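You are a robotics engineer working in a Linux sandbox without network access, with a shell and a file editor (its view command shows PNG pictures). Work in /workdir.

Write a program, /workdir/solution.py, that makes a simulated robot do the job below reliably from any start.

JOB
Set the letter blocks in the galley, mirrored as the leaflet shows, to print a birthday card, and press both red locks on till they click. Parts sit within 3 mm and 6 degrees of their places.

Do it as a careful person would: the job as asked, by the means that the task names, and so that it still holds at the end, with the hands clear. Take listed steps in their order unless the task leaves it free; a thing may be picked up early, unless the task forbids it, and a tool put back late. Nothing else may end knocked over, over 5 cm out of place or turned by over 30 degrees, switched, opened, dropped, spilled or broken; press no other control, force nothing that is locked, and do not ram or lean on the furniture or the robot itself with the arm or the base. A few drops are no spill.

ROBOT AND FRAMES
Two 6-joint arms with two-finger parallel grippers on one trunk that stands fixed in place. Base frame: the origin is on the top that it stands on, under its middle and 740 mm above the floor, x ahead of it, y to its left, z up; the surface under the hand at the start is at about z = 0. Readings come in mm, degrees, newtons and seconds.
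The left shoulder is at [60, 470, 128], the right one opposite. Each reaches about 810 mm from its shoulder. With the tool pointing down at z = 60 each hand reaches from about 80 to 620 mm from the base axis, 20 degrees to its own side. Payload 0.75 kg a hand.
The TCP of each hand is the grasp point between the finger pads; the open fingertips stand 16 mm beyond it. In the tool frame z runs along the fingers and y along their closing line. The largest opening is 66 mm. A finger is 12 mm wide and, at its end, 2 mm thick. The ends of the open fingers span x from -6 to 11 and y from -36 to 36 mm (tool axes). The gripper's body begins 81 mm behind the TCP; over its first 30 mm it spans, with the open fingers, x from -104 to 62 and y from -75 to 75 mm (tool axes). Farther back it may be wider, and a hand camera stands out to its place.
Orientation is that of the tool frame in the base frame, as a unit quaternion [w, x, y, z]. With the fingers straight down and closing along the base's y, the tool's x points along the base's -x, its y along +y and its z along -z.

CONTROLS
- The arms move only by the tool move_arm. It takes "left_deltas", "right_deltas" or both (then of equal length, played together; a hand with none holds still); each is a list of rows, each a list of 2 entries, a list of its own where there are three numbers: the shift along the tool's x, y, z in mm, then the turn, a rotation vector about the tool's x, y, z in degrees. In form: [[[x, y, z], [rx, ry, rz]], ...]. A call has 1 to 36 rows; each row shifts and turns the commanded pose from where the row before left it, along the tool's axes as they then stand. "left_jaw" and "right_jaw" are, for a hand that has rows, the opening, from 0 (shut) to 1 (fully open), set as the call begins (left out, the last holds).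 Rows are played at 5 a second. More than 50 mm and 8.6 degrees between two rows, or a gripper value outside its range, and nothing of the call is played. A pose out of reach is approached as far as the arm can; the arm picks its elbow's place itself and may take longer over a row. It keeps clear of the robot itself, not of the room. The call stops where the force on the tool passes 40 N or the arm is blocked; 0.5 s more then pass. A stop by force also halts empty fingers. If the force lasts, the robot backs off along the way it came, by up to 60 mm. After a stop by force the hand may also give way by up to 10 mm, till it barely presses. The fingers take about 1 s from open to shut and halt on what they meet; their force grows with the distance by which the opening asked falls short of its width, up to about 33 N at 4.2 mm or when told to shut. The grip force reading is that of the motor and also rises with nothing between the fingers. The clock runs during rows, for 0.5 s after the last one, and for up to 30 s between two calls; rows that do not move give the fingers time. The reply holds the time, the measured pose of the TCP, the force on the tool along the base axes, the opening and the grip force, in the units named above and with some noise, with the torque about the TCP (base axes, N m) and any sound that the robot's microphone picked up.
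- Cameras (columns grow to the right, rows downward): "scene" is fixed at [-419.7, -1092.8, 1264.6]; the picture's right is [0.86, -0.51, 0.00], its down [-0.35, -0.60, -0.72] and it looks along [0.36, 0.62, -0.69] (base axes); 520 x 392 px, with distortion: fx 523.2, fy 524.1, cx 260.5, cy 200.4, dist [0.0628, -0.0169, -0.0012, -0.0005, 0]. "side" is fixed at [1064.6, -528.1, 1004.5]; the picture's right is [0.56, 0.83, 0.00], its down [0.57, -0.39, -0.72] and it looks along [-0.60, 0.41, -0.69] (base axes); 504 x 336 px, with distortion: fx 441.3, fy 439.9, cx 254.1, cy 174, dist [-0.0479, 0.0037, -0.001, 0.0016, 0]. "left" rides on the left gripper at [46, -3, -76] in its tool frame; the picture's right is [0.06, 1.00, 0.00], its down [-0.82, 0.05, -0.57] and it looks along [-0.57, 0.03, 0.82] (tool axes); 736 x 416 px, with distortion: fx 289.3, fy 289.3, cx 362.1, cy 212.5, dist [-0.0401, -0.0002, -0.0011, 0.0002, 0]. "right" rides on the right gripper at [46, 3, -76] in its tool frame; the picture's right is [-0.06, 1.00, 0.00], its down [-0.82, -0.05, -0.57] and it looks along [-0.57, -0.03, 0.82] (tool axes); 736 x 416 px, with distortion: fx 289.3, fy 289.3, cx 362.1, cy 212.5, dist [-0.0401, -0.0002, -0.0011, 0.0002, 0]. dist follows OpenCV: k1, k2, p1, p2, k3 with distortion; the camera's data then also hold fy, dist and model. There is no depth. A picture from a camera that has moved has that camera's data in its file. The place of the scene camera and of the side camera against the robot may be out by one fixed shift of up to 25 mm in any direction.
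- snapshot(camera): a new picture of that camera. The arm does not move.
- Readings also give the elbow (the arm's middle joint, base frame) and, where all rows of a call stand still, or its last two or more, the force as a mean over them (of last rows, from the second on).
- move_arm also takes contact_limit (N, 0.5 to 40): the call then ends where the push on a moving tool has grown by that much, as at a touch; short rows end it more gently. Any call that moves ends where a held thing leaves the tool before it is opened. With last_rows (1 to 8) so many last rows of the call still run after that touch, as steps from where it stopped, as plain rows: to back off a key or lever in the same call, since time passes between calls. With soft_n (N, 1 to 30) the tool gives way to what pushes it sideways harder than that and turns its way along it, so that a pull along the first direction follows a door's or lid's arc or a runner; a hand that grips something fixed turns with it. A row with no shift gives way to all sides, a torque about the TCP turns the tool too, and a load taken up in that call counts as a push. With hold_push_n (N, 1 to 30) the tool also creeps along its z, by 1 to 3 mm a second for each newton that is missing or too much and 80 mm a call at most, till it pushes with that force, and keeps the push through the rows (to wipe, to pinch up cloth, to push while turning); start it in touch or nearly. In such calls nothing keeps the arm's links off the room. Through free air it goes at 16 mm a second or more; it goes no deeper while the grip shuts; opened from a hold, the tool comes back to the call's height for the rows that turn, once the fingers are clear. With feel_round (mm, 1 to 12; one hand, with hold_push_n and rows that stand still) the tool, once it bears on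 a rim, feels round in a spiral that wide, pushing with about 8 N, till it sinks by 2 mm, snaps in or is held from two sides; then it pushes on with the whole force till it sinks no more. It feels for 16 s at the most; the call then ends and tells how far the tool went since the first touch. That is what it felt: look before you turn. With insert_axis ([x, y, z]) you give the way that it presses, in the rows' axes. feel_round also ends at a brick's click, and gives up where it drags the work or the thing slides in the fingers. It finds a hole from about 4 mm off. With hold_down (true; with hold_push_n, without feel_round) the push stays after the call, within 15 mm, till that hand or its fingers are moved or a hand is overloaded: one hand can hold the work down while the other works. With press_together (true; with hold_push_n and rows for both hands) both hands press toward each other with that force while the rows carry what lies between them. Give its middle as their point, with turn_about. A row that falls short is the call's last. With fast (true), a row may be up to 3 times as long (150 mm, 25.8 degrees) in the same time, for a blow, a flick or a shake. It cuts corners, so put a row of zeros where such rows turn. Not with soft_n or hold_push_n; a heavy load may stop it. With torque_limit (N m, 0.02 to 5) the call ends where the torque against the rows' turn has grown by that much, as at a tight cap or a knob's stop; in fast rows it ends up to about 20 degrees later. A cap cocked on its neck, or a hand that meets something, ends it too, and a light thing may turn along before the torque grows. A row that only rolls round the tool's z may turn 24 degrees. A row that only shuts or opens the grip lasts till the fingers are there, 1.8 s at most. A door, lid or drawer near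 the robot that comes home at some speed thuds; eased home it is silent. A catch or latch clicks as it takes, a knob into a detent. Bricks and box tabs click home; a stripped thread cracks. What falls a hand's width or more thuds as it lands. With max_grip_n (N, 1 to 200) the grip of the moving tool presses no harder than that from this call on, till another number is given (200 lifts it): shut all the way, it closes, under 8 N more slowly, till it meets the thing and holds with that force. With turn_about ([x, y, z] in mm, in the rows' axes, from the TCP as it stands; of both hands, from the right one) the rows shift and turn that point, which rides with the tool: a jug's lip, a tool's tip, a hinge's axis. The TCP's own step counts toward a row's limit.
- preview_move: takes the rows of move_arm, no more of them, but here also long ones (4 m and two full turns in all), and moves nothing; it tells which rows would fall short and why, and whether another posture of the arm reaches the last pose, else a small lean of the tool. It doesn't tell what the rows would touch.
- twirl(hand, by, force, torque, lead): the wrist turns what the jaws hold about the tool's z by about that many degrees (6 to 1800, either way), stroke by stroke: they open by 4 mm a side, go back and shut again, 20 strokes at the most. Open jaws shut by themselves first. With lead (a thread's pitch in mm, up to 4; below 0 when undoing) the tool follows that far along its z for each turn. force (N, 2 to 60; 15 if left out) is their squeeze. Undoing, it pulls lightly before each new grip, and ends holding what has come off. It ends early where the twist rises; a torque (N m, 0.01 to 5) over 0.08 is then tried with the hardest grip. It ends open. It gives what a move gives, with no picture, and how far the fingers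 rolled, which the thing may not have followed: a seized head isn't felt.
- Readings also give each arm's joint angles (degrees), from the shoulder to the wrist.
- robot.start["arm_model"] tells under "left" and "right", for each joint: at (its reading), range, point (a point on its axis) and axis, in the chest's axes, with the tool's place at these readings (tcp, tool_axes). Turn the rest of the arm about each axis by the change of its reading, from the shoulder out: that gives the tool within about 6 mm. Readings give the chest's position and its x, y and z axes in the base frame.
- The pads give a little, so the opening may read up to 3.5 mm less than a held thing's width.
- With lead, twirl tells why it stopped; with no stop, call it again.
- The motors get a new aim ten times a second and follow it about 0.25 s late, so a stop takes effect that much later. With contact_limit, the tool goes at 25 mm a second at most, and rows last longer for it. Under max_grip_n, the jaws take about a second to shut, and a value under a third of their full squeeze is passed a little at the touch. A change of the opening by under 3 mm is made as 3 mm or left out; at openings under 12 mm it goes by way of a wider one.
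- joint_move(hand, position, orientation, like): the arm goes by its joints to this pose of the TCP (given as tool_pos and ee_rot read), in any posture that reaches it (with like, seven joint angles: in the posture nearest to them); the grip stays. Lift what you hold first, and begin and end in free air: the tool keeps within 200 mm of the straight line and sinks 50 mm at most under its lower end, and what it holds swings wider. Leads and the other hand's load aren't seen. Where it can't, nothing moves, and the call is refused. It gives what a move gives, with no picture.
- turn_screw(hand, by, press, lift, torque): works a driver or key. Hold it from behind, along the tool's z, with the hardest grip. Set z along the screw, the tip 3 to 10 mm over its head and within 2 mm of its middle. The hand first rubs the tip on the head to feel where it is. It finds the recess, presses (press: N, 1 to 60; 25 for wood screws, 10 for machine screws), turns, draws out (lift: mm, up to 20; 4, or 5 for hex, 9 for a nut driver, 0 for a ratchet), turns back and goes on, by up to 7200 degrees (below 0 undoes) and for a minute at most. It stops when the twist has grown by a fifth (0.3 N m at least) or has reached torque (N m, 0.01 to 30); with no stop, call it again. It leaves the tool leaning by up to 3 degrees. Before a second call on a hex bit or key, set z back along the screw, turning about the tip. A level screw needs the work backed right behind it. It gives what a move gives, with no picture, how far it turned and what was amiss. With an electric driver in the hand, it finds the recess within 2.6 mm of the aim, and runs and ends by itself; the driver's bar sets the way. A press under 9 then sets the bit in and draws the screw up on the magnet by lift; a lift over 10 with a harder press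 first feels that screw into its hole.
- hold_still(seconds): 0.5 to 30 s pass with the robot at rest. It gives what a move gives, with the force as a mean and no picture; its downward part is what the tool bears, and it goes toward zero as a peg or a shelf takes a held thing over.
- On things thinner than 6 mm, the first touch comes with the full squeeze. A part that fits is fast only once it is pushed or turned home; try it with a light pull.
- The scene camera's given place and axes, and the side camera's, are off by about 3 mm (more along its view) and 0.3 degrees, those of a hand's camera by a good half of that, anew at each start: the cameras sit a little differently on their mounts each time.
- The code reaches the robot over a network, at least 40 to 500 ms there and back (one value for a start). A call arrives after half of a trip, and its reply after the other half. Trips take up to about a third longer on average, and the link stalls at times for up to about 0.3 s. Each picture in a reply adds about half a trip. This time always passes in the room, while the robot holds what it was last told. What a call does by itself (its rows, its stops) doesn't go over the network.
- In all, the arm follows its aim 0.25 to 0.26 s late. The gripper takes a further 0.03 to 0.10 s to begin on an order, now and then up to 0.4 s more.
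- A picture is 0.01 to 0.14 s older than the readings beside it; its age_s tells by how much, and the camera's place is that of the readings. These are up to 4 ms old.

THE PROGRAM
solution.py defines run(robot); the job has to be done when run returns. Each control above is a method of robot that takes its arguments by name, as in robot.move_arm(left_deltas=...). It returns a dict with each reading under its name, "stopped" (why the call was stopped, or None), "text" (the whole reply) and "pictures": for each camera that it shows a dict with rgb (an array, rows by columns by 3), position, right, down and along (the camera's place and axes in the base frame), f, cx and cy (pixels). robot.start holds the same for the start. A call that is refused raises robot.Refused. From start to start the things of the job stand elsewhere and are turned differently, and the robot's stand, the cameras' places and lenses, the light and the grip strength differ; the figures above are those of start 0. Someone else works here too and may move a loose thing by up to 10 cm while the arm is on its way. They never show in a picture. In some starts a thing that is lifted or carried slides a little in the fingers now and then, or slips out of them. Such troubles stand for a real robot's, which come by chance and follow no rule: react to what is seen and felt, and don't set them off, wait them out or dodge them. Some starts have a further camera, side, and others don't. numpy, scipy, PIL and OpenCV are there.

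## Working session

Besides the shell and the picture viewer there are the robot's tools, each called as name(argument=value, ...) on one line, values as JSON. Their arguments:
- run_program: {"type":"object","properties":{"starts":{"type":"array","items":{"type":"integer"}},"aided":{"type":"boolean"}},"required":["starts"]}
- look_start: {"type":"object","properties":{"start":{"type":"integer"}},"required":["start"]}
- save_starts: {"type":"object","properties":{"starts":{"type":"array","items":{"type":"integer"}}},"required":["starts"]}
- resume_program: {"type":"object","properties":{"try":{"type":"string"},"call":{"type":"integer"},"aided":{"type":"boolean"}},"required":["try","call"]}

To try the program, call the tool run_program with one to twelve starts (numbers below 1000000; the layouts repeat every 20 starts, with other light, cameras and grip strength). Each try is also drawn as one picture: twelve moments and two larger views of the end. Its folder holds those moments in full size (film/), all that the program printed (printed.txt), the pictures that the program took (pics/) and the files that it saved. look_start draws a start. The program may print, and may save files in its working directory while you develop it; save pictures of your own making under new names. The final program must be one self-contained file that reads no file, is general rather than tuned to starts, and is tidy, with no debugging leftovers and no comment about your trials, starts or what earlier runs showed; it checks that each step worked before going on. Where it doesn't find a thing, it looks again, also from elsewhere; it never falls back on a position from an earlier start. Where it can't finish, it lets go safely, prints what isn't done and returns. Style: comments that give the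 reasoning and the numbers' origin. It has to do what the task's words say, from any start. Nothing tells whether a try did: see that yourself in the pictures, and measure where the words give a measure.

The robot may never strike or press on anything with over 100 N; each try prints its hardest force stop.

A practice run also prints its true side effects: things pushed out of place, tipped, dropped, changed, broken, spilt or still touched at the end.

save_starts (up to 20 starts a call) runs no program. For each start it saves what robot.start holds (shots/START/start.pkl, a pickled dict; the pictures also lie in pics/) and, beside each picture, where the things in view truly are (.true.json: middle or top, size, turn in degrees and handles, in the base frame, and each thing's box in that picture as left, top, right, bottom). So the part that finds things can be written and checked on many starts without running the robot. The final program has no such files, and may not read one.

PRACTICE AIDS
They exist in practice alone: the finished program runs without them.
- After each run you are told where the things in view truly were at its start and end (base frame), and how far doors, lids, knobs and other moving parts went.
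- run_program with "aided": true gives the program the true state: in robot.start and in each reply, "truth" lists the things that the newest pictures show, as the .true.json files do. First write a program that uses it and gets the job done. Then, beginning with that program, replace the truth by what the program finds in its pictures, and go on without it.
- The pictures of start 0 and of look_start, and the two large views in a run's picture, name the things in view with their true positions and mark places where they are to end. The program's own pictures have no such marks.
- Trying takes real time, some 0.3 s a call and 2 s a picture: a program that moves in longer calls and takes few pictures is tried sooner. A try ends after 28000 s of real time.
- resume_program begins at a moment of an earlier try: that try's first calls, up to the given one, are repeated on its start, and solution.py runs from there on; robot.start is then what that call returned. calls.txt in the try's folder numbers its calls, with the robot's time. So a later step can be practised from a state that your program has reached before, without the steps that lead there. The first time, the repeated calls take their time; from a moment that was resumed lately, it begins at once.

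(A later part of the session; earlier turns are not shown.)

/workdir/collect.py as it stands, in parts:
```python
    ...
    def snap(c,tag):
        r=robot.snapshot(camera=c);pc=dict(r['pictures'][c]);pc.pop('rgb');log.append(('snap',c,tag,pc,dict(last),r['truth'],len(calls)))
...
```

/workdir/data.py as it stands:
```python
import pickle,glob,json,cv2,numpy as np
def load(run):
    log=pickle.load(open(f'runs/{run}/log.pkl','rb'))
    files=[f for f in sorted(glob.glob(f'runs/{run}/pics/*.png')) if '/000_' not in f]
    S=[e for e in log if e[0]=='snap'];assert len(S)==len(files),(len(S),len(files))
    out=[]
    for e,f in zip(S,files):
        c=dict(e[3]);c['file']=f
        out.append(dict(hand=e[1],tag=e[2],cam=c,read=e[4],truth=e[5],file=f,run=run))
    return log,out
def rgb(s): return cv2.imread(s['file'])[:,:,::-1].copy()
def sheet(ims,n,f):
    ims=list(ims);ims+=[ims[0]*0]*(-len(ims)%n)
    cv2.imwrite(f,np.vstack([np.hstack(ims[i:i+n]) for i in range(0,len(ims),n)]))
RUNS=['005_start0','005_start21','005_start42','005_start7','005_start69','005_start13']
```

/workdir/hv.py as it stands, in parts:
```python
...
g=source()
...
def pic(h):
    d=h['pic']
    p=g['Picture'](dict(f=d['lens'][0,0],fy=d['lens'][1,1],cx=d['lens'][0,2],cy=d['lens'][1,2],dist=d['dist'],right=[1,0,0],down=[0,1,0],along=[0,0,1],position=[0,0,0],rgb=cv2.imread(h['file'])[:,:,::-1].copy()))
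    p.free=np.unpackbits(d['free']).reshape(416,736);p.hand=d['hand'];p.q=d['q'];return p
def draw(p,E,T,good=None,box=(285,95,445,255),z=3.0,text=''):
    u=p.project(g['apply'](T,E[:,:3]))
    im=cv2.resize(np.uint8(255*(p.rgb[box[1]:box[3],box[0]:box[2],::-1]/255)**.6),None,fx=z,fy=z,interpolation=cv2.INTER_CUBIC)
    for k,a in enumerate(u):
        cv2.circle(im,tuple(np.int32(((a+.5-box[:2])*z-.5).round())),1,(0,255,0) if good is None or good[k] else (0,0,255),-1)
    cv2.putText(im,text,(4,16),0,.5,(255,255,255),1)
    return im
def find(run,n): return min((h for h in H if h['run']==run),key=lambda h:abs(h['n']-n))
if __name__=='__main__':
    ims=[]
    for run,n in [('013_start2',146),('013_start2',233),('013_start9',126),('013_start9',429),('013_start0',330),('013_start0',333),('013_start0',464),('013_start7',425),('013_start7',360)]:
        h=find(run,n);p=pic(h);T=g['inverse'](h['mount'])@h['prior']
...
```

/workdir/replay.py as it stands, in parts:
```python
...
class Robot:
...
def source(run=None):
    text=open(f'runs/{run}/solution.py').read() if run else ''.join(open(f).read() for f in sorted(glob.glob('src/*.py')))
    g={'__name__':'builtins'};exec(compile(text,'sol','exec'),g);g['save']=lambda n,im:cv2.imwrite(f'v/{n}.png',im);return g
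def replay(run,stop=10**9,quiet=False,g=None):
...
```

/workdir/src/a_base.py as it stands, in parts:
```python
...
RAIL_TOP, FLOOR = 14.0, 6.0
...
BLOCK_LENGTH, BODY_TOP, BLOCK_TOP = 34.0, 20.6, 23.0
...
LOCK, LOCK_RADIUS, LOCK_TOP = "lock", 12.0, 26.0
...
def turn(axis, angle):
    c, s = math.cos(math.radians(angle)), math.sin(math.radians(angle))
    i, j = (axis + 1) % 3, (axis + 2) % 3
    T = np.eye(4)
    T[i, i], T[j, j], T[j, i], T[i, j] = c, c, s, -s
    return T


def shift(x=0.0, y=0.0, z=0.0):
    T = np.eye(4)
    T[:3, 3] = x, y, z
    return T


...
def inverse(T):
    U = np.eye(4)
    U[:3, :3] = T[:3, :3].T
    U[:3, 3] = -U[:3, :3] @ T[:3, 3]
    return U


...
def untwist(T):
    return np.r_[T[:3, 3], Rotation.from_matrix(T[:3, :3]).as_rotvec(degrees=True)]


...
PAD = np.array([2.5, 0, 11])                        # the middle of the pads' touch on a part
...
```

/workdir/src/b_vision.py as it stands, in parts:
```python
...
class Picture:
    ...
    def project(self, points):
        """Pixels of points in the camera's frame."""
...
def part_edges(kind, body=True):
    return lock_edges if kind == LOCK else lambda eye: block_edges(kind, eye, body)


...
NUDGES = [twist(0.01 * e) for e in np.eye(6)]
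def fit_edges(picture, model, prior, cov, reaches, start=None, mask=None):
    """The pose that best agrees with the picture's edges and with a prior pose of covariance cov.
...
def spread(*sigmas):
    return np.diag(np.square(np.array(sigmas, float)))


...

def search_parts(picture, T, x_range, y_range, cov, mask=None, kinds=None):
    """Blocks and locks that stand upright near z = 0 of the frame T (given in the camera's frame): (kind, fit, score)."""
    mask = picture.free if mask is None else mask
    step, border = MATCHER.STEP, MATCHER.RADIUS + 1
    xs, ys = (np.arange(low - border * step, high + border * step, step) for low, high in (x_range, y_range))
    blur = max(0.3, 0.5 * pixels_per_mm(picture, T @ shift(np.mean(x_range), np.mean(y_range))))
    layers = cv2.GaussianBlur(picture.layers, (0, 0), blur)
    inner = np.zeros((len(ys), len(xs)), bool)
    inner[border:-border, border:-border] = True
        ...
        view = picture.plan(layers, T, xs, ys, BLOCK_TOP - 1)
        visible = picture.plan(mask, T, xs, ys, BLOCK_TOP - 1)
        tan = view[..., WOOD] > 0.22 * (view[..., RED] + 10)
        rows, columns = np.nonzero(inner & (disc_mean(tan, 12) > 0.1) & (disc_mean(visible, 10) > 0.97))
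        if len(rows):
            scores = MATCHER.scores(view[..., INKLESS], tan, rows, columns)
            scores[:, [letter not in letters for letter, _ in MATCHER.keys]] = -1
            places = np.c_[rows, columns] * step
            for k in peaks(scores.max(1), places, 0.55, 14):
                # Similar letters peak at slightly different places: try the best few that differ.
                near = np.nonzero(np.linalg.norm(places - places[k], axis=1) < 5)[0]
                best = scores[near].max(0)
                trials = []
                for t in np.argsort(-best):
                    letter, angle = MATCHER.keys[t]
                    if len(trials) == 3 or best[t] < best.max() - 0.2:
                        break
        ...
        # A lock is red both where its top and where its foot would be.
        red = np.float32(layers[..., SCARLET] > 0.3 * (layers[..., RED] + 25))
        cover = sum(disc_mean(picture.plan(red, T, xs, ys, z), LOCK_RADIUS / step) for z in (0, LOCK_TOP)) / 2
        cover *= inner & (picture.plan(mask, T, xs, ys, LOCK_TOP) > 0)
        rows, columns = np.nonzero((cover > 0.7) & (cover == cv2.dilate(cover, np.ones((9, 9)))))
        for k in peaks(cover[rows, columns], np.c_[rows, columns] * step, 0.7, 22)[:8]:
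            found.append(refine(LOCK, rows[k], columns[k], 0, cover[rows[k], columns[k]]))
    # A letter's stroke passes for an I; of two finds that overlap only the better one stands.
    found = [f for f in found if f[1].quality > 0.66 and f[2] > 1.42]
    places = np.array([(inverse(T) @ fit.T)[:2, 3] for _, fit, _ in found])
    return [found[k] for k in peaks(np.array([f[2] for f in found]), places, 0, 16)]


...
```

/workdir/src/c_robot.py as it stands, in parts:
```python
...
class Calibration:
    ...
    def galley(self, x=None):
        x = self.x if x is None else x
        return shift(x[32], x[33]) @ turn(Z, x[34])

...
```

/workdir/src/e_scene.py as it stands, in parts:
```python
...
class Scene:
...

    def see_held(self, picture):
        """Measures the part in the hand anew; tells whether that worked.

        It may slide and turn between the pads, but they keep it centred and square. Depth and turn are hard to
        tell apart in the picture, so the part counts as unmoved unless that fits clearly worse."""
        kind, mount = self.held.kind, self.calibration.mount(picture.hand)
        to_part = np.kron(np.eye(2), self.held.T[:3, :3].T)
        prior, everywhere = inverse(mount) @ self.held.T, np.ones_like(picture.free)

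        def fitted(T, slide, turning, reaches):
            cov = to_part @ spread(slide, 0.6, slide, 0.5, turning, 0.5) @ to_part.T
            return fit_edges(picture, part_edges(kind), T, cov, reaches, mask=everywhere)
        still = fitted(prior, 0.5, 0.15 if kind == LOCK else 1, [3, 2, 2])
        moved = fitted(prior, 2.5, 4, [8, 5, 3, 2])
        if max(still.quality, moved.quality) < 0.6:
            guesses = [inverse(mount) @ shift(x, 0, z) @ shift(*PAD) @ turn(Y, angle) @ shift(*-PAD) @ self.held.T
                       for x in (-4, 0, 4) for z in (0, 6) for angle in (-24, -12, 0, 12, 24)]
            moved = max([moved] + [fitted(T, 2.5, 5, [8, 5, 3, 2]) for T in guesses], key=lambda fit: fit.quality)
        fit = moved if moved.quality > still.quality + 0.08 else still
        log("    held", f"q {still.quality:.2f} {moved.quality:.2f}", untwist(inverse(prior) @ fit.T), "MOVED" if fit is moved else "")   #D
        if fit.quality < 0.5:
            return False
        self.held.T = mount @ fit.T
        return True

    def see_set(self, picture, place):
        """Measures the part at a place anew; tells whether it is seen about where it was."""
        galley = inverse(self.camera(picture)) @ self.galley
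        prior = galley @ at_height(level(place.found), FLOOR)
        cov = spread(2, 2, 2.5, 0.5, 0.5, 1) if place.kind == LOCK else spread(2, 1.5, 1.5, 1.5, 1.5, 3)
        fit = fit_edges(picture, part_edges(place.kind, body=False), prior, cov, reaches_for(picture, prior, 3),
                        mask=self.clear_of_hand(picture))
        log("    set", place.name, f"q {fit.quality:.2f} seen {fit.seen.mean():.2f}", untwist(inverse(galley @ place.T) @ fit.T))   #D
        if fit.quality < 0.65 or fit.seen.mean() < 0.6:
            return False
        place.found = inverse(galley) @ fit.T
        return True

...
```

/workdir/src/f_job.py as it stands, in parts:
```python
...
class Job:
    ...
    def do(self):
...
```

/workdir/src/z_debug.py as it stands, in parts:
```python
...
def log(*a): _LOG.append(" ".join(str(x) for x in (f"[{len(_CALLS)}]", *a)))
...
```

```bash
cd /workdir; python3 - <<'E'
import re
s=open('src/e_scene.py').read()
a=s.index('    def see_held');b=s.index('    def see_set')
s=s[:a]+'''    def see_held(self, picture, just_taken=False):
        """Checks how the part lies in the hand; tells whether it is made out.

        It may slide and turn between the pads, but they keep it centred and square. The gripper's shadow wipes
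        out up to half of its edges, so it counts as unmoved unless another pose is borne out clearly better."""
        kind, mount = self.held.kind, self.calibration.mount(picture.hand)
        prior, everywhere = inverse(mount) @ self.held.T, np.ones_like(picture.free)
        among_others = (self.camera(picture) @ prior)[2, 3] < FLOOR + BLOCK_TOP      # which then hide its foot
        model = part_edges(kind, body=not among_others)
        pads = inverse(self.held.T) @ shift(*PAD)
        to_part = np.stack([untwist(pads @ nudge @ inverse(pads)) / 0.01 for nudge in NUDGES], 1)

        def fitted(T, slide, sideways, turning, reaches):
            cov = to_part @ spread(slide, sideways, slide, sideways / 3, turning, sideways / 3) @ to_part.T
            return fit_edges(picture, model, T, cov, reaches, mask=everywhere)
        sideways = 1.5 if just_taken else 0.2
        still = fitted(prior, 0.15, 0.15, 0.2, [2, 2])
        moved = fitted(prior, 2.5, sideways, 1 if kind == LOCK else 3, [8, 5, 3, 2])
        if max(still.quality, moved.quality) < 0.55:
            guesses = [inverse(mount) @ shift(x, 0, z) @ shift(*PAD) @ turn(Y, angle) @ shift(*-PAD) @ self.held.T
                       for x in (-4, 0, 4) for z in (0, 6) for angle in (-30, -15, 0, 15, 30)]
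            other = max((fitted(T, 2.5, sideways, 5, [8, 5, 3, 2]) for T in guesses), key=lambda fit: fit.quality)
            moved = other if other.quality > moved.quality + 0.15 else moved
        fit = moved if just_taken or moved.quality > still.quality + 0.15 else still
        log("    held", f"q {still.quality:.2f} {moved.quality:.2f}", untwist(inverse(prior) @ moved.T), "MOVED" if fit is moved and not just_taken else "")   #D
        if fit is moved and fit.quality > 0.45:
            self.held.T = mount @ fit.T
        return fit.quality > 0.3

'''+s[b:]
open('src/e_scene.py','w').write(s)
E
cat > t_held.py <<'E'
from hv import *
import itertools
inv,untw=g['inverse'],g['untwist']
class Cal:
    def mount(s,h):return s.h['mount']
    def camera(s,hand,q):return s.h['cam']
cal=Cal();sc=g['Scene'](cal);L=[];g['log']=lambda *a:L.append(a)
prev=None;line=''
for h in H:
    cal.h=h;p=pic(h)
    first=prev is None or prev['run']!=h['run'] or np.abs(prev['T']-h['prior']).max()>1e-6
    if first:
        print(line);line=f"{h['run'][-6:]} {h['n']} {h['kind']} {h['pic']['hand'][0]}: ";sc.held=g['Part'](h['kind'],h['prior'].copy())
    T0=sc.held.T.copy();ok=sc.see_held(p,first);d=untw(inv(T0)@sc.held.T)
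    line+=L[-1][1][2:].replace('0.','.').replace(' ','/')+(' (%.1f %.1f %.1f %.0f)'%(d[0],d[1],d[2],d[4]) if np.abs(d).max()>1e-6 else '')+('' if ok else ' FAIL')+' '
    h['ref']=sc.held.T.copy();prev=h
print(line)
pickle.dump([h['ref'] for h in H],open('heldref.pkl','wb'))
E
python3 t_held.py | cut -c1-230
```

```text
start0 92 H l: .75/.77 (-0.9 0.4 -0.2 0) .67/.65 .87/.87 .84/.84 .84/.84 .91/.91 
start0 121 A l: .85/.85 (-0.8 0.5 0.0 1) .79/.79 .86/.88 .87/.87 .87/.88 .87/.88 .88/.89 .88/.88 
start0 156 P r: .05/.84 (-1.9 1.8 -0.1 -0) .66/.66 .77/.77 .77/.78 .72/.72 .73/.72 .71/.73 .83/.84 .84/.83 .82/.82 .84/.86 
start0 205 P r: .51/.86 (-0.5 -1.8 -0.3 0) .73/.73 .89/.90 .88/.89 .88/.91 .87/.87 
start0 234 Y l: .85/.89 (-0.9 0.6 -0.1 2) .67/.67 .87/.86 .90/.90 .90/.90 .90/.90 .80/.80 
start0 266 B r: .08/.61 (-1.6 1.7 -0.1 -0) .62/.73 .75/.75 .77/.75 .75/.75 .73/.73 .75/.75 .73/.72 .75/.75 .70/.73 .72/.72 
start0 320 I r: .58/.80 (-0.0 -1.7 0.3 1) .70/.70 .93/.93 .91/.91 .82/.85 .91/.91 .81/.81 .90/.90 .90/.90 
start0 365 I l: .62/.69 (-0.2 -0.7 -0.6 -0) .69/.69 .91/.90 .91/.90 .68/.66 .66/.66 .69/.69 .71/.69 .71/.72 
start0 409 I l: .67/.68 (0.5 -0.4 -0.2 -0) .70/.70 .91/.91 .91/.91 .87/.85 .87/.87 .87/.87 .82/.82 .85/.85 
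start0 451 I l: .65/.66 (-0.2 -0.3 -0.3 -0) .66/.66 .91/.91 .91/.91 .69/.68 .65/.65 
start0 491 I r: .56/.69 (-0.5 -1.5 -1.0 -0) .69/.69 .91/.91 .90/.91 .84/.84 .81/.81 .84/.84 .82/.82 .87/.85 .85/.85 .84/.84 
start0 548 I r: .57/.70 (-0.4 -1.5 -0.7 -0) .69/.69 .90/.91 .91/.91 .79/.78 .88/.90 .79/.79 .81/.79 .88/.88 
start0 592 I r: .56/.68 (-0.6 -1.4 -1.0 -0) .69/.69 .91/.93 .91/.91 .82/.84 .90/.90 .78/.79 .87/.88 .79/.79 .88/.88 .78/.78 
start0 639 R l: .33/.98 (-2.1 0.5 0.1 1) .65/.64 .84/.85 .83/.82 .65/.69 .86/.85 
start2 88 H l: .91/.91 (0.3 0.4 -0.4 0) .57/.57 .87/.87 .84/.84 .84/.83 .87/.88 
start2 116 A l: .37/.79 (1.5 -0.5 -0.5 0) .61/.61 .62/.62 .61/.61 .62/.62 
start2 143 P r: .28/.71 (1.5 -0.2 -0.2 0) .47/.48 .72/.72 
start2 169 P r: .29/.69 (1.7 -0.2 -0.4 0) .48/.48 .71/.71 
start2 194 P r: .28/.77 (1.9 -0.3 0.0 0) .52/.54 .53/.57 .75/.75 
start2 226 P r: .26/.70 (1.7 -0.3 0.5 0) .60/.60 .73/.73 .49/.64 (1.0 -0.1 0.7 -3) .52/.71 (-1.2 0.0 -0.6 3) 
start2 257 P r: .22/.74 (1.2 -0.3 -0.4 1) .68/.67 .78/.78 .72/.74 .83/.85 .83/.83 .75/.73 .73/.73 
start2 304 P r: .32/.74 (1.6 -0.3 -0.0 1) .48/.48 .71/.72 
start2 329 P r: .26/.84 (1.4 -0.3 0.1 1) .64/.65 .72/.70 .65/.63 .63/.63 .63/.63 .64/.65 .63/.63 .70/.70 
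start2 363 Y l: .81/.81 (0.0 0.4 -0.5 -0) .68/.68 .89/.91 .85/.85 .81/.80 .84/.85 
start2 390 B r: .18/.77 (-3.4 0.3 -1.1 2) .54/.53 .68/.68 .72/.73 .73/.74 .74/.75 
start2 424 I r: .99/.99 (0.1 0.3 0.2 0) .55/.54 .81/.81 .78/.76 .76/.75 .95/.95 
start2 468 I r: .71/.83 (0.6 0.2 0.3 -1) .67/.67 .75/.74 .76/.71 .76/.74 .78/.76 .74/.72 
start2 502 R l: .77/.77 (0.0 0.3 -0.5 0) .67/.68 .84/.84 .86/.87 .84/.84 .81/.81 .85/.85 .86/.86 .83/.82 .82/.83 .86/.86 
start2 556 T l: .64/.65 (-0.1 -0.2 -0.6 0) .72/.71 .75/.75 .75/.75 .75/.75 .74/.75 .77/.78 .73/.74 
start7 86 H r: .68/.68 (0.2 -0.0 -0.3 0) .72/.72 .85/.85 .85/.85 .84/.84 .85/.85 .94/.94 .93/.92 .95/.95 .93/.93 .92/.92 
start7 129 A l: .80/.79 (-0.2 -0.1 -0.4 -1) .76/.76 .84/.84 .77/.77 .79/.79 
start7 156 P r: .84/.85 (0.7 0.1 -0.8 1) .64/.64 .72/.72 .80/.82 .79/.79 .62/.50 .86/.86 .87/.87 
start7 195 P r: .92/.93 (0.1 0.1 0.3 1) .27/.70 (0.1 0.0 -2.6 -0) .71/.73 .71/.74 .78/.78 .77/.79 .79/.80 .77/.76 .73/.75 .75/.77 
start7 237 Y l: .97/.97 (0.8 0.3 -0.7 1) .68/.68 .77/.77 .80/.81 .76/.79 
start7 265 B r: .62/.62 (-0.6 0.2 -0.4 0) .69/.71 .83/.82 .87/.86 .60/.62 
start7 313 B r: .58/.58 (-0.2 -0.0 0.6 0) .79/.80 .81/.81 .81/.81 .81/.81 .83/.83 .83/.84 .81/.81 .80/.80 
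start7 345 I r: .81/.81 (-0.2 -0.1 0.4 -0) .29/.77 (-0.1 0.0 -2.1 1) .90/.90 .90/.90 .90/.91 .90/.90 .88/.88 .88/.87 .87/.87 .90/.90 .90/.91 .90/.90 .90/.90 .77/.80 
start7 417 I r: .81/.81 (-0.1 -0.1 0.4 0) .69/.68 .90/.90 .85/.85 .75/.75 .76/.78 .78/.81 .78/.78 .76/.76 
start7 461 I r: .31/.69 (-1.8 -0.1 -0.7 0) .70/.70 .90/.90 .90/.90 .90/.90 .90/.90 .90/.90 .90/.90 .90/.90 .90/.90 .90/.90 .90/.90 .84/.82 .81/.81 
start7 523 R l: .78/.78 (0.2 -0.2 -0.7 -0) .73/.74 .86/.86 .89/.88 .84/.83 
start7 547 T l: .77/.74 (0.0 -0.1 -0.7 -0) .64/.65 .68/.68 .67/.67 .69/.69 .73/.74 
start7 576 H l: .42/.84 (-1.6 -0.1 -0.2 0) .72/.73 .94/.94 .95/.95 .83/.82 .88/.89 .91/.91 
start7 609 D r: .70/.70 (0.1 0.2 -0.2 -0) .69/.70 .67/.66 .66/.66 .66/.64 .75/.74 .66/.66 .62/.62 .72/.72 
start7 656 A l: .89/.93 (-1.0 -0.1 -0.3 -0) .82/.82 .81/.81 .80/.81 .83/.83 
start7 682 Y l: .54/.57 (0.6 -0.0 -1.8 1) .72/.75 .69/.78 .70/.78 .73/.79 
start7 715 lock l: .59/.79 (-0.3 0.1 -0.4 -1) .70/.71 .71/.69 .64/.65 
start7 756 lock r: .76/.78 (0.1 0.1 -1.2 -1) .63/.58 .61/.59 .59/.58 
start9 92 H l: .35/.96 (-1.4 0.0 0.3 -0) .58/.59 .84/.85 .91/.91 .87/.86 
start9 117 A l: .24/.69 (-2.2 0.0 -0.6 -0) .58/.57 .71/.71 .72/.73 .71/.73 
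start9 153 A l: .28/.79 (1.8 -0.1 -0.7 -1) .54/.54 .59/.59 .59/.59 .57/.57 .60/.60 .46/.46 .81/.79 
start9 194 A l: .31/.83 (-1.1 0.1 -0.3 -0) .58/.58 .77/.77 .79/.79 .77/.77 .78/.77 
start9 229 P r: .49/.98 (-1.9 0.2 -0.4 0) .69/.69 .76/.75 .75/.75 .80/.79 
start9 255 P r: .84/.84 (-0.3 0.1 -0.4 1) .64/.64 .73/.76 .76/.77 .83/.82 
start9 283 Y l: .97/.99 (-0.0 -0.0 -0.3 0) .64/.68 .86/.85 .86/.86 .86/.85 .82/.81 .84/.84 .85/.84 
start9 315 B r: .74/.80 (0.6 -0.0 -0.3 1) .59/.58 .78/.79 .77/.76 .81/.82 
start9 349 B r: .79/.79 (-0.1 -0.1 0.3 1) .62/.62 .78/.78 .75/.75 .75/.75 
start9 376 I r: .77/.79 (-0.6 -0.0 -0.3 -0) .71/.72 .76/.69 .69/.71 .72/.72 .72/.71 .68/.66 .68/.68 .66/.68 .72/.71 
start9 417 R l: .30/.65 (-1.8 0.1 -0.1 0) .50/.51 .61/.61 .69/.69 .64/.64 .61/.61 
start9 455 R l: .22/.75 (-1.7 0.2 0.0 0) .61/.62 .77/.77 .76/.77 .72/.72 .77/.77 
start9 484 T l: .27/.61 (2.5 0.4 -1.5 1) .62/.65 .78/.75 .74/.78 .73/.75 .77/.78 .78/.79 .66/.65 
```

```bash
cd /workdir; cat > collect_look.py <<'E'
from replay import *
import sys
out=[]
for run in sys.argv[2:]:
    g=source(run);old=g['Scene'].look_for_parts;snap=g['Arm'].snapshot
    def snapshot(self,snap=snap,g=g):
        p=snap(self);p.file=R[0].files[R[0].k-1];p.truth=g['_CALLS'][-1][2].get('truth');p.n=len(g['_CALLS']);return p
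    g['Arm'].snapshot=snapshot
    def look(self,picture,centre,*a,old=old,run=run,g=g):
        seen=old(self,picture,centre,*a)
        d={k:v for k,v in vars(picture).items() if k in('lens','dist','free','q','hand','read')};d['free']=np.packbits(d['free'])
        out.append(dict(run=run,n=picture.n,pic=d,file=picture.file,cam=self.camera(picture),centre=centre,args=a,truth=picture.truth,seen=[(p.kind,p.T,p.score) for p in seen],galley=self.galley.copy()))
        return seen
    g['Scene'].look_for_parts=look
    R=[Robot(run)];g['log']=lambda *a:0
    job=g['Job'](g['_Spy'](R[0]))
    try:job.do()
    except (End,g['Setback'],g['Impasse']) as e:print('END',repr(e),R[0].i,len(R[0].calls))
pickle.dump(out,open(sys.argv[1],'wb'));print(len(out))
E
(python3 collect_look.py lookA.pkl 013_start0 013_start2) 2>&1 | tail -8 & (python3 collect_look.py lookB.pkl 013_start7 013_start9) ; wait
cat > lv.py <<'E'
from hv import *
LK=pickle.load(open('lookA.pkl','rb'))+pickle.load(open('lookB.pkl','rb'))
inv,apply=g['inverse'],g['apply']
def crop(h,P,r=40,z=3):
    p=pic(h);u=p.project(apply(inv(h['cam']),[P]))[0]
    if not(15<u[0]<720 and 15<u[1]<400) or not p.free[int(u[1]),int(u[0])]:return None
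    im=cv2.getRectSubPix(p.rgb[:,:,::-1].copy(),(2*r,2*r),tuple(map(float,u)))
    im=cv2.resize(im,None,fx=z,fy=z,interpolation=cv2.INTER_CUBIC);cv2.putText(im,f"{h['n']} {u.round()}",(2,12),0,.4,(0,255,0),1);return im
if __name__=='__main__':
    ims=[]
    for run,P in(('013_start0',(254,355,25)),('013_start2',(408,-283,20)),('013_start2',(345,435,20)),('013_start9',(369,258,25))):
        c=[im for h in LK if h['run']==run and (h['n']<100 or run[-1]=='9' and h['n']>520) and not(run[-1]=='9' and h['n']<100) for im in [crop(h,P)] if im is not None][:6]
        ims+=c+[c[0]*0]*(6-len(c))
    sheet(ims,6,'v/a.png')
E
python3 lv.py
```

```text
END Impasse('it has been tried often enough') 589 592
117
END Impasse('no such part is to be seen within reach') 811 814
END Impasse('no such part is to be seen within reach') 740 743
190
```

View /workdir/v/a.png

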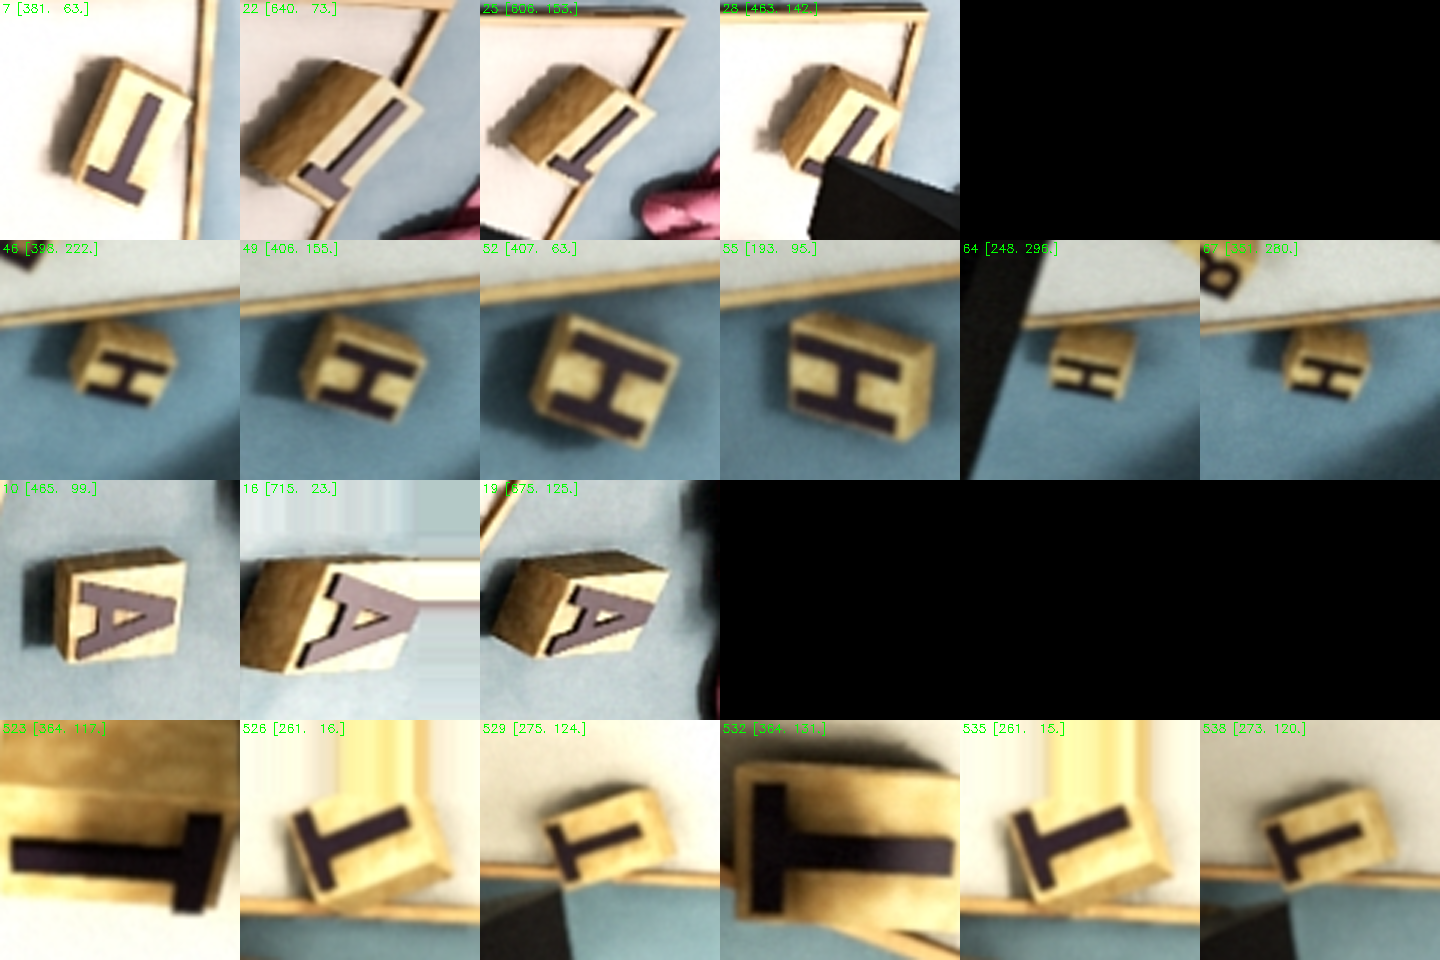

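```bash
cd /workdir; cat > t_d2.py <<'E'
from lv import *
text=''.join(open(f).read() for f in sorted(glob.glob('src/*.py'))).replace("f[1].quality > 0.66 and f[2] > 1.42","True").replace("places, 0.55, 14","places, 0.3, 14")
G={'__name__':'builtins'};exec(compile(text,'s','exec'),G)
ims=[]
for run,P,ns in(('013_start0',(254,355,2.5),(7,22,25)),('013_start2',(408,-283,2.5),(46,49,52,55)),('013_start2',(345,435,2.5),(10,)),('013_start9',(369,258,5),(523,532))):
    for h in LK:
        if h['run']==run and h['n'] in ns:
            p=pic(h);W=inv(h['cam'])@g['shift'](*P)
            R=G['search_parts'](p,W,(-15,15),(-15,15),g['spread'](3,3,4,.6,.6,6))
            print(run,h['n'],[(k,round(f.quality,2),round(s-f.quality,2),(h['cam']@f.T)[:3,3].round()) for k,f,s in R], h['args'][:2], (np.array(P)-h['centre']).round())
            if R:
                k,f,s=R[0];u=p.project(apply(f.T,[(0,0,15)]))[0].astype(int);r=36 if h['n']<100 else 60
                ims.append(cv2.resize(draw(p,f.edges,f.T,f.good,(u[0]-r,max(0,u[1]-r),u[0]+r,max(0,u[1]-r)+2*r),180/r,f"{h['n']} {k}"),(360,360)))
sheet(ims,4,'v/a.png')
E
python3 t_d2.py
```

```text
013_start0 7 [('T', np.float64(0.9), np.float64(0.26), array([261., 359.,   5.])), ('I', np.float64(0.6), np.float64(0.38), array([251., 345.,   3.]))] ((np.float64(-29.55653543645714), np.float64(266.00881892811424)), (np.float64(-295.56535436457136), np.float64(295.56535436457136))) [60. 28.  0.]
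013_start0 22 [('B', np.float64(0.43), np.float64(0.37), array([259., 353.,   3.])), ('P', np.float64(0.32), np.float64(0.47), array([239., 352.,   3.])), ('T', np.float64(0.18), np.float64(0.34), array([250., 340.,   4.]))] ((np.float64(-29.21634104705266), np.float64(262.9470694234739)), (np.float64(-292.16341047052657), np.float64(292.16341047052657))) [ 71. 253.   0.]
013_start0 25 [('T', np.float64(0.94), np.float64(0.35), array([263., 359.,   4.])), ('P', np.float64(0.2), np.float64(0.33), array([240., 341.,   2.]))] ((np.float64(-29.384033872165322), np.float64(264.4563048494879)), (np.float64(-293.8403387216532), np.float64(293.8403387216532))) [152. 251.   0.]
013_start2 46 [('I', np.float64(0.49), np.float64(0.52), array([ 408., -279.,    4.])), ('T', np.float64(0.38), np.float64(0.47), array([ 401., -294.,    1.])), ('P', np.float64(0.22), np.float64(0.45), array([ 422., -295.,    2.]))] ((np.float64(-29.938864590603202), np.float64(269.4497813154288)), (np.float64(-299.388645906032), np.float64(299.388645906032))) [213.  39.   0.]
013_start2 49 [('H', np.float64(0.99), np.float64(0.67), array([ 416., -281.,    1.])), ('T', np.float64(0.4), np.float64(0.65), array([ 394., -273.,    3.])), ('T', np.float64(0.33), np.float64(0.51), array([ 401., -291.,    3.]))] ((np.float64(-29.599106106259768), np.float64(266.39195495633794)), (np.float64(-295.9910610625977), np.float64(295.9910610625977))) [126.  47.   0.]
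013_start2 52 [('H', np.float64(1.0), np.float64(0.76), array([ 415., -281.,    2.])), ('I', np.float64(0.49), np.float64(0.49), array([ 394., -276.,    3.])), ('I', np.float64(0.47), np.float64(0.31), array([ 394., -299.,    2.]))] ((np.float64(-29.42946527134441), np.float64(264.8651874420997)), (np.float64(-294.29465271344407), np.float64(294.29465271344407))) [42. 48.  0.]
013_start2 55 [('H', np.float64(1.0), np.float64(0.69), array([ 415., -283.,    0.])), ('T', np.float64(0.36), np.float64(0.7), array([ 396., -267.,    4.]))] ((np.float64(-29.433617576491073), np.float64(264.9025581884196)), (np.float64(-294.3361757649107), np.float64(294.3361757649107))) [  43. -142.    0.]
013_start2 10 [('I', np.float64(0.48), np.float64(0.42), array([345., 435.,   5.])), ('T', np.float64(0.27), np.float64(0.45), array([344., 419.,   5.]))] ((np.float64(-29.205169097025617), np.float64(262.8465218732306)), (np.float64(-292.0516909702562), np.float64(292.0516909702562))) [67. 99.  0.]
013_start9 523 [('T', np.float64(0.62), np.float64(0.87), array([368., 259.,   8.]))] ((-50, 50), (-50, 50)) [-1. -4. -5.]
013_start9 532 [('T', np.float64(0.59), np.float64(0.9), array([369., 260.,   8.]))] ((-50, 50), (-50, 50)) [-1.  0.  0.]
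```

View /workdir/v/a.png

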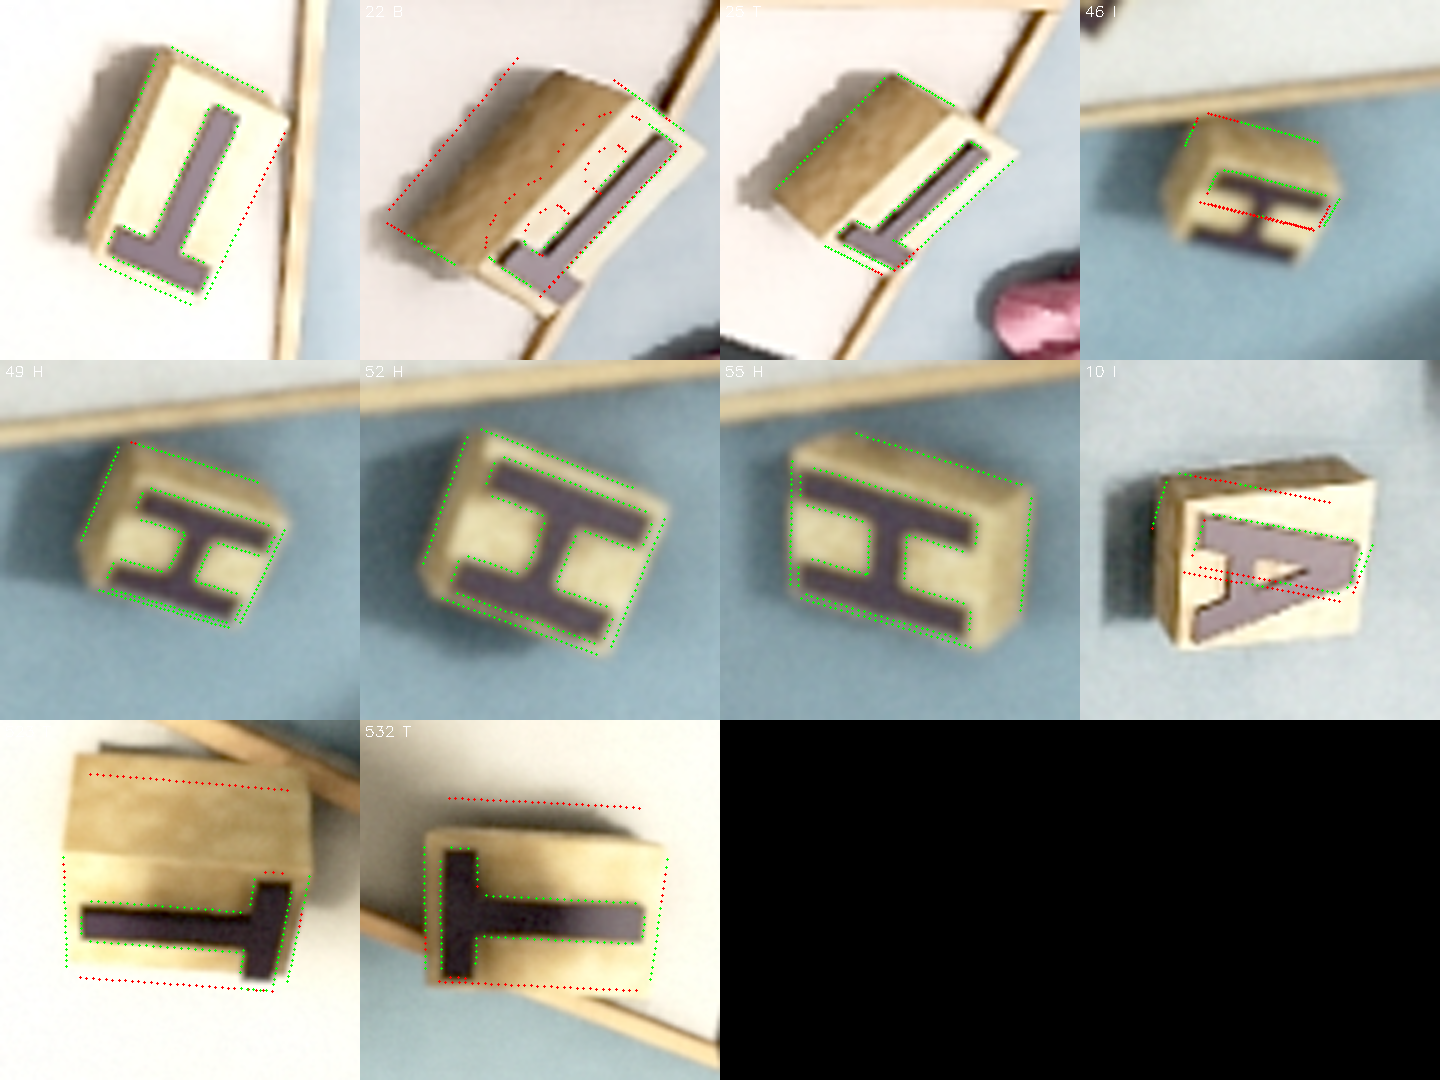

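```bash
cd /workdir; ls shots/3 shots/3/pics; ls runs | grep start3; python3 - <<'E'
import json,glob,cv2,numpy as np
for s in range(20):
    seen={}
    for f in glob.glob(f'shots/{s}/pics/*.true.json'):
        d=json.load(open(f));d=d if isinstance(d,list) else d.get('things',d)
        for t in d: seen[(t['name'],tuple(t['centre']))]=t
    print(s,[(t['name'],t['centre'],t['tilt']) for t in seen.values() if t.get('tilt',0)>2], sorted({t['name'] for t in seen.values() if 'letter' not in t['name']}) if s<3 else '')
ims=[cv2.imread(f'shots/{s}/pics/000_scene.png') for s in (3,5,11,14)]
cv2.imwrite('v/a.png',cv2.resize(np.vstack([np.hstack([i[40:330,60:500] for i in ims[:2]]),np.hstack([i[40:330,60:500] for i in ims[2:]])]),None,fx=1.7,fy=1.7,interpolation=cv2.INTER_CUBIC))
E
```

```text
shots/3:
pics
start.pkl

shots/3/pics:
000_left.json
000_left.png
000_left.true.json
000_right.json
000_right.png
000_right.true.json
000_scene.json
000_scene.png
000_scene.true.json
000_side.json
000_side.png
000_side.true.json
002_start3
0 [] ['line lock', 'type galley']
1 [] ['line lock', 'type galley']
2 [] ['line lock', 'type galley']
3 [('letter i block', [462.0, -376.0, 6.0], 90)] 
4 [] 
5 [] 
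6 [] 
7 [] 
8 [] 
9 [] 
10 [] 
11 [] 
12 [] 
13 [] 
14 [] 
15 [] 
16 [] 
17 [] 
18 [] 
19 [] 
```

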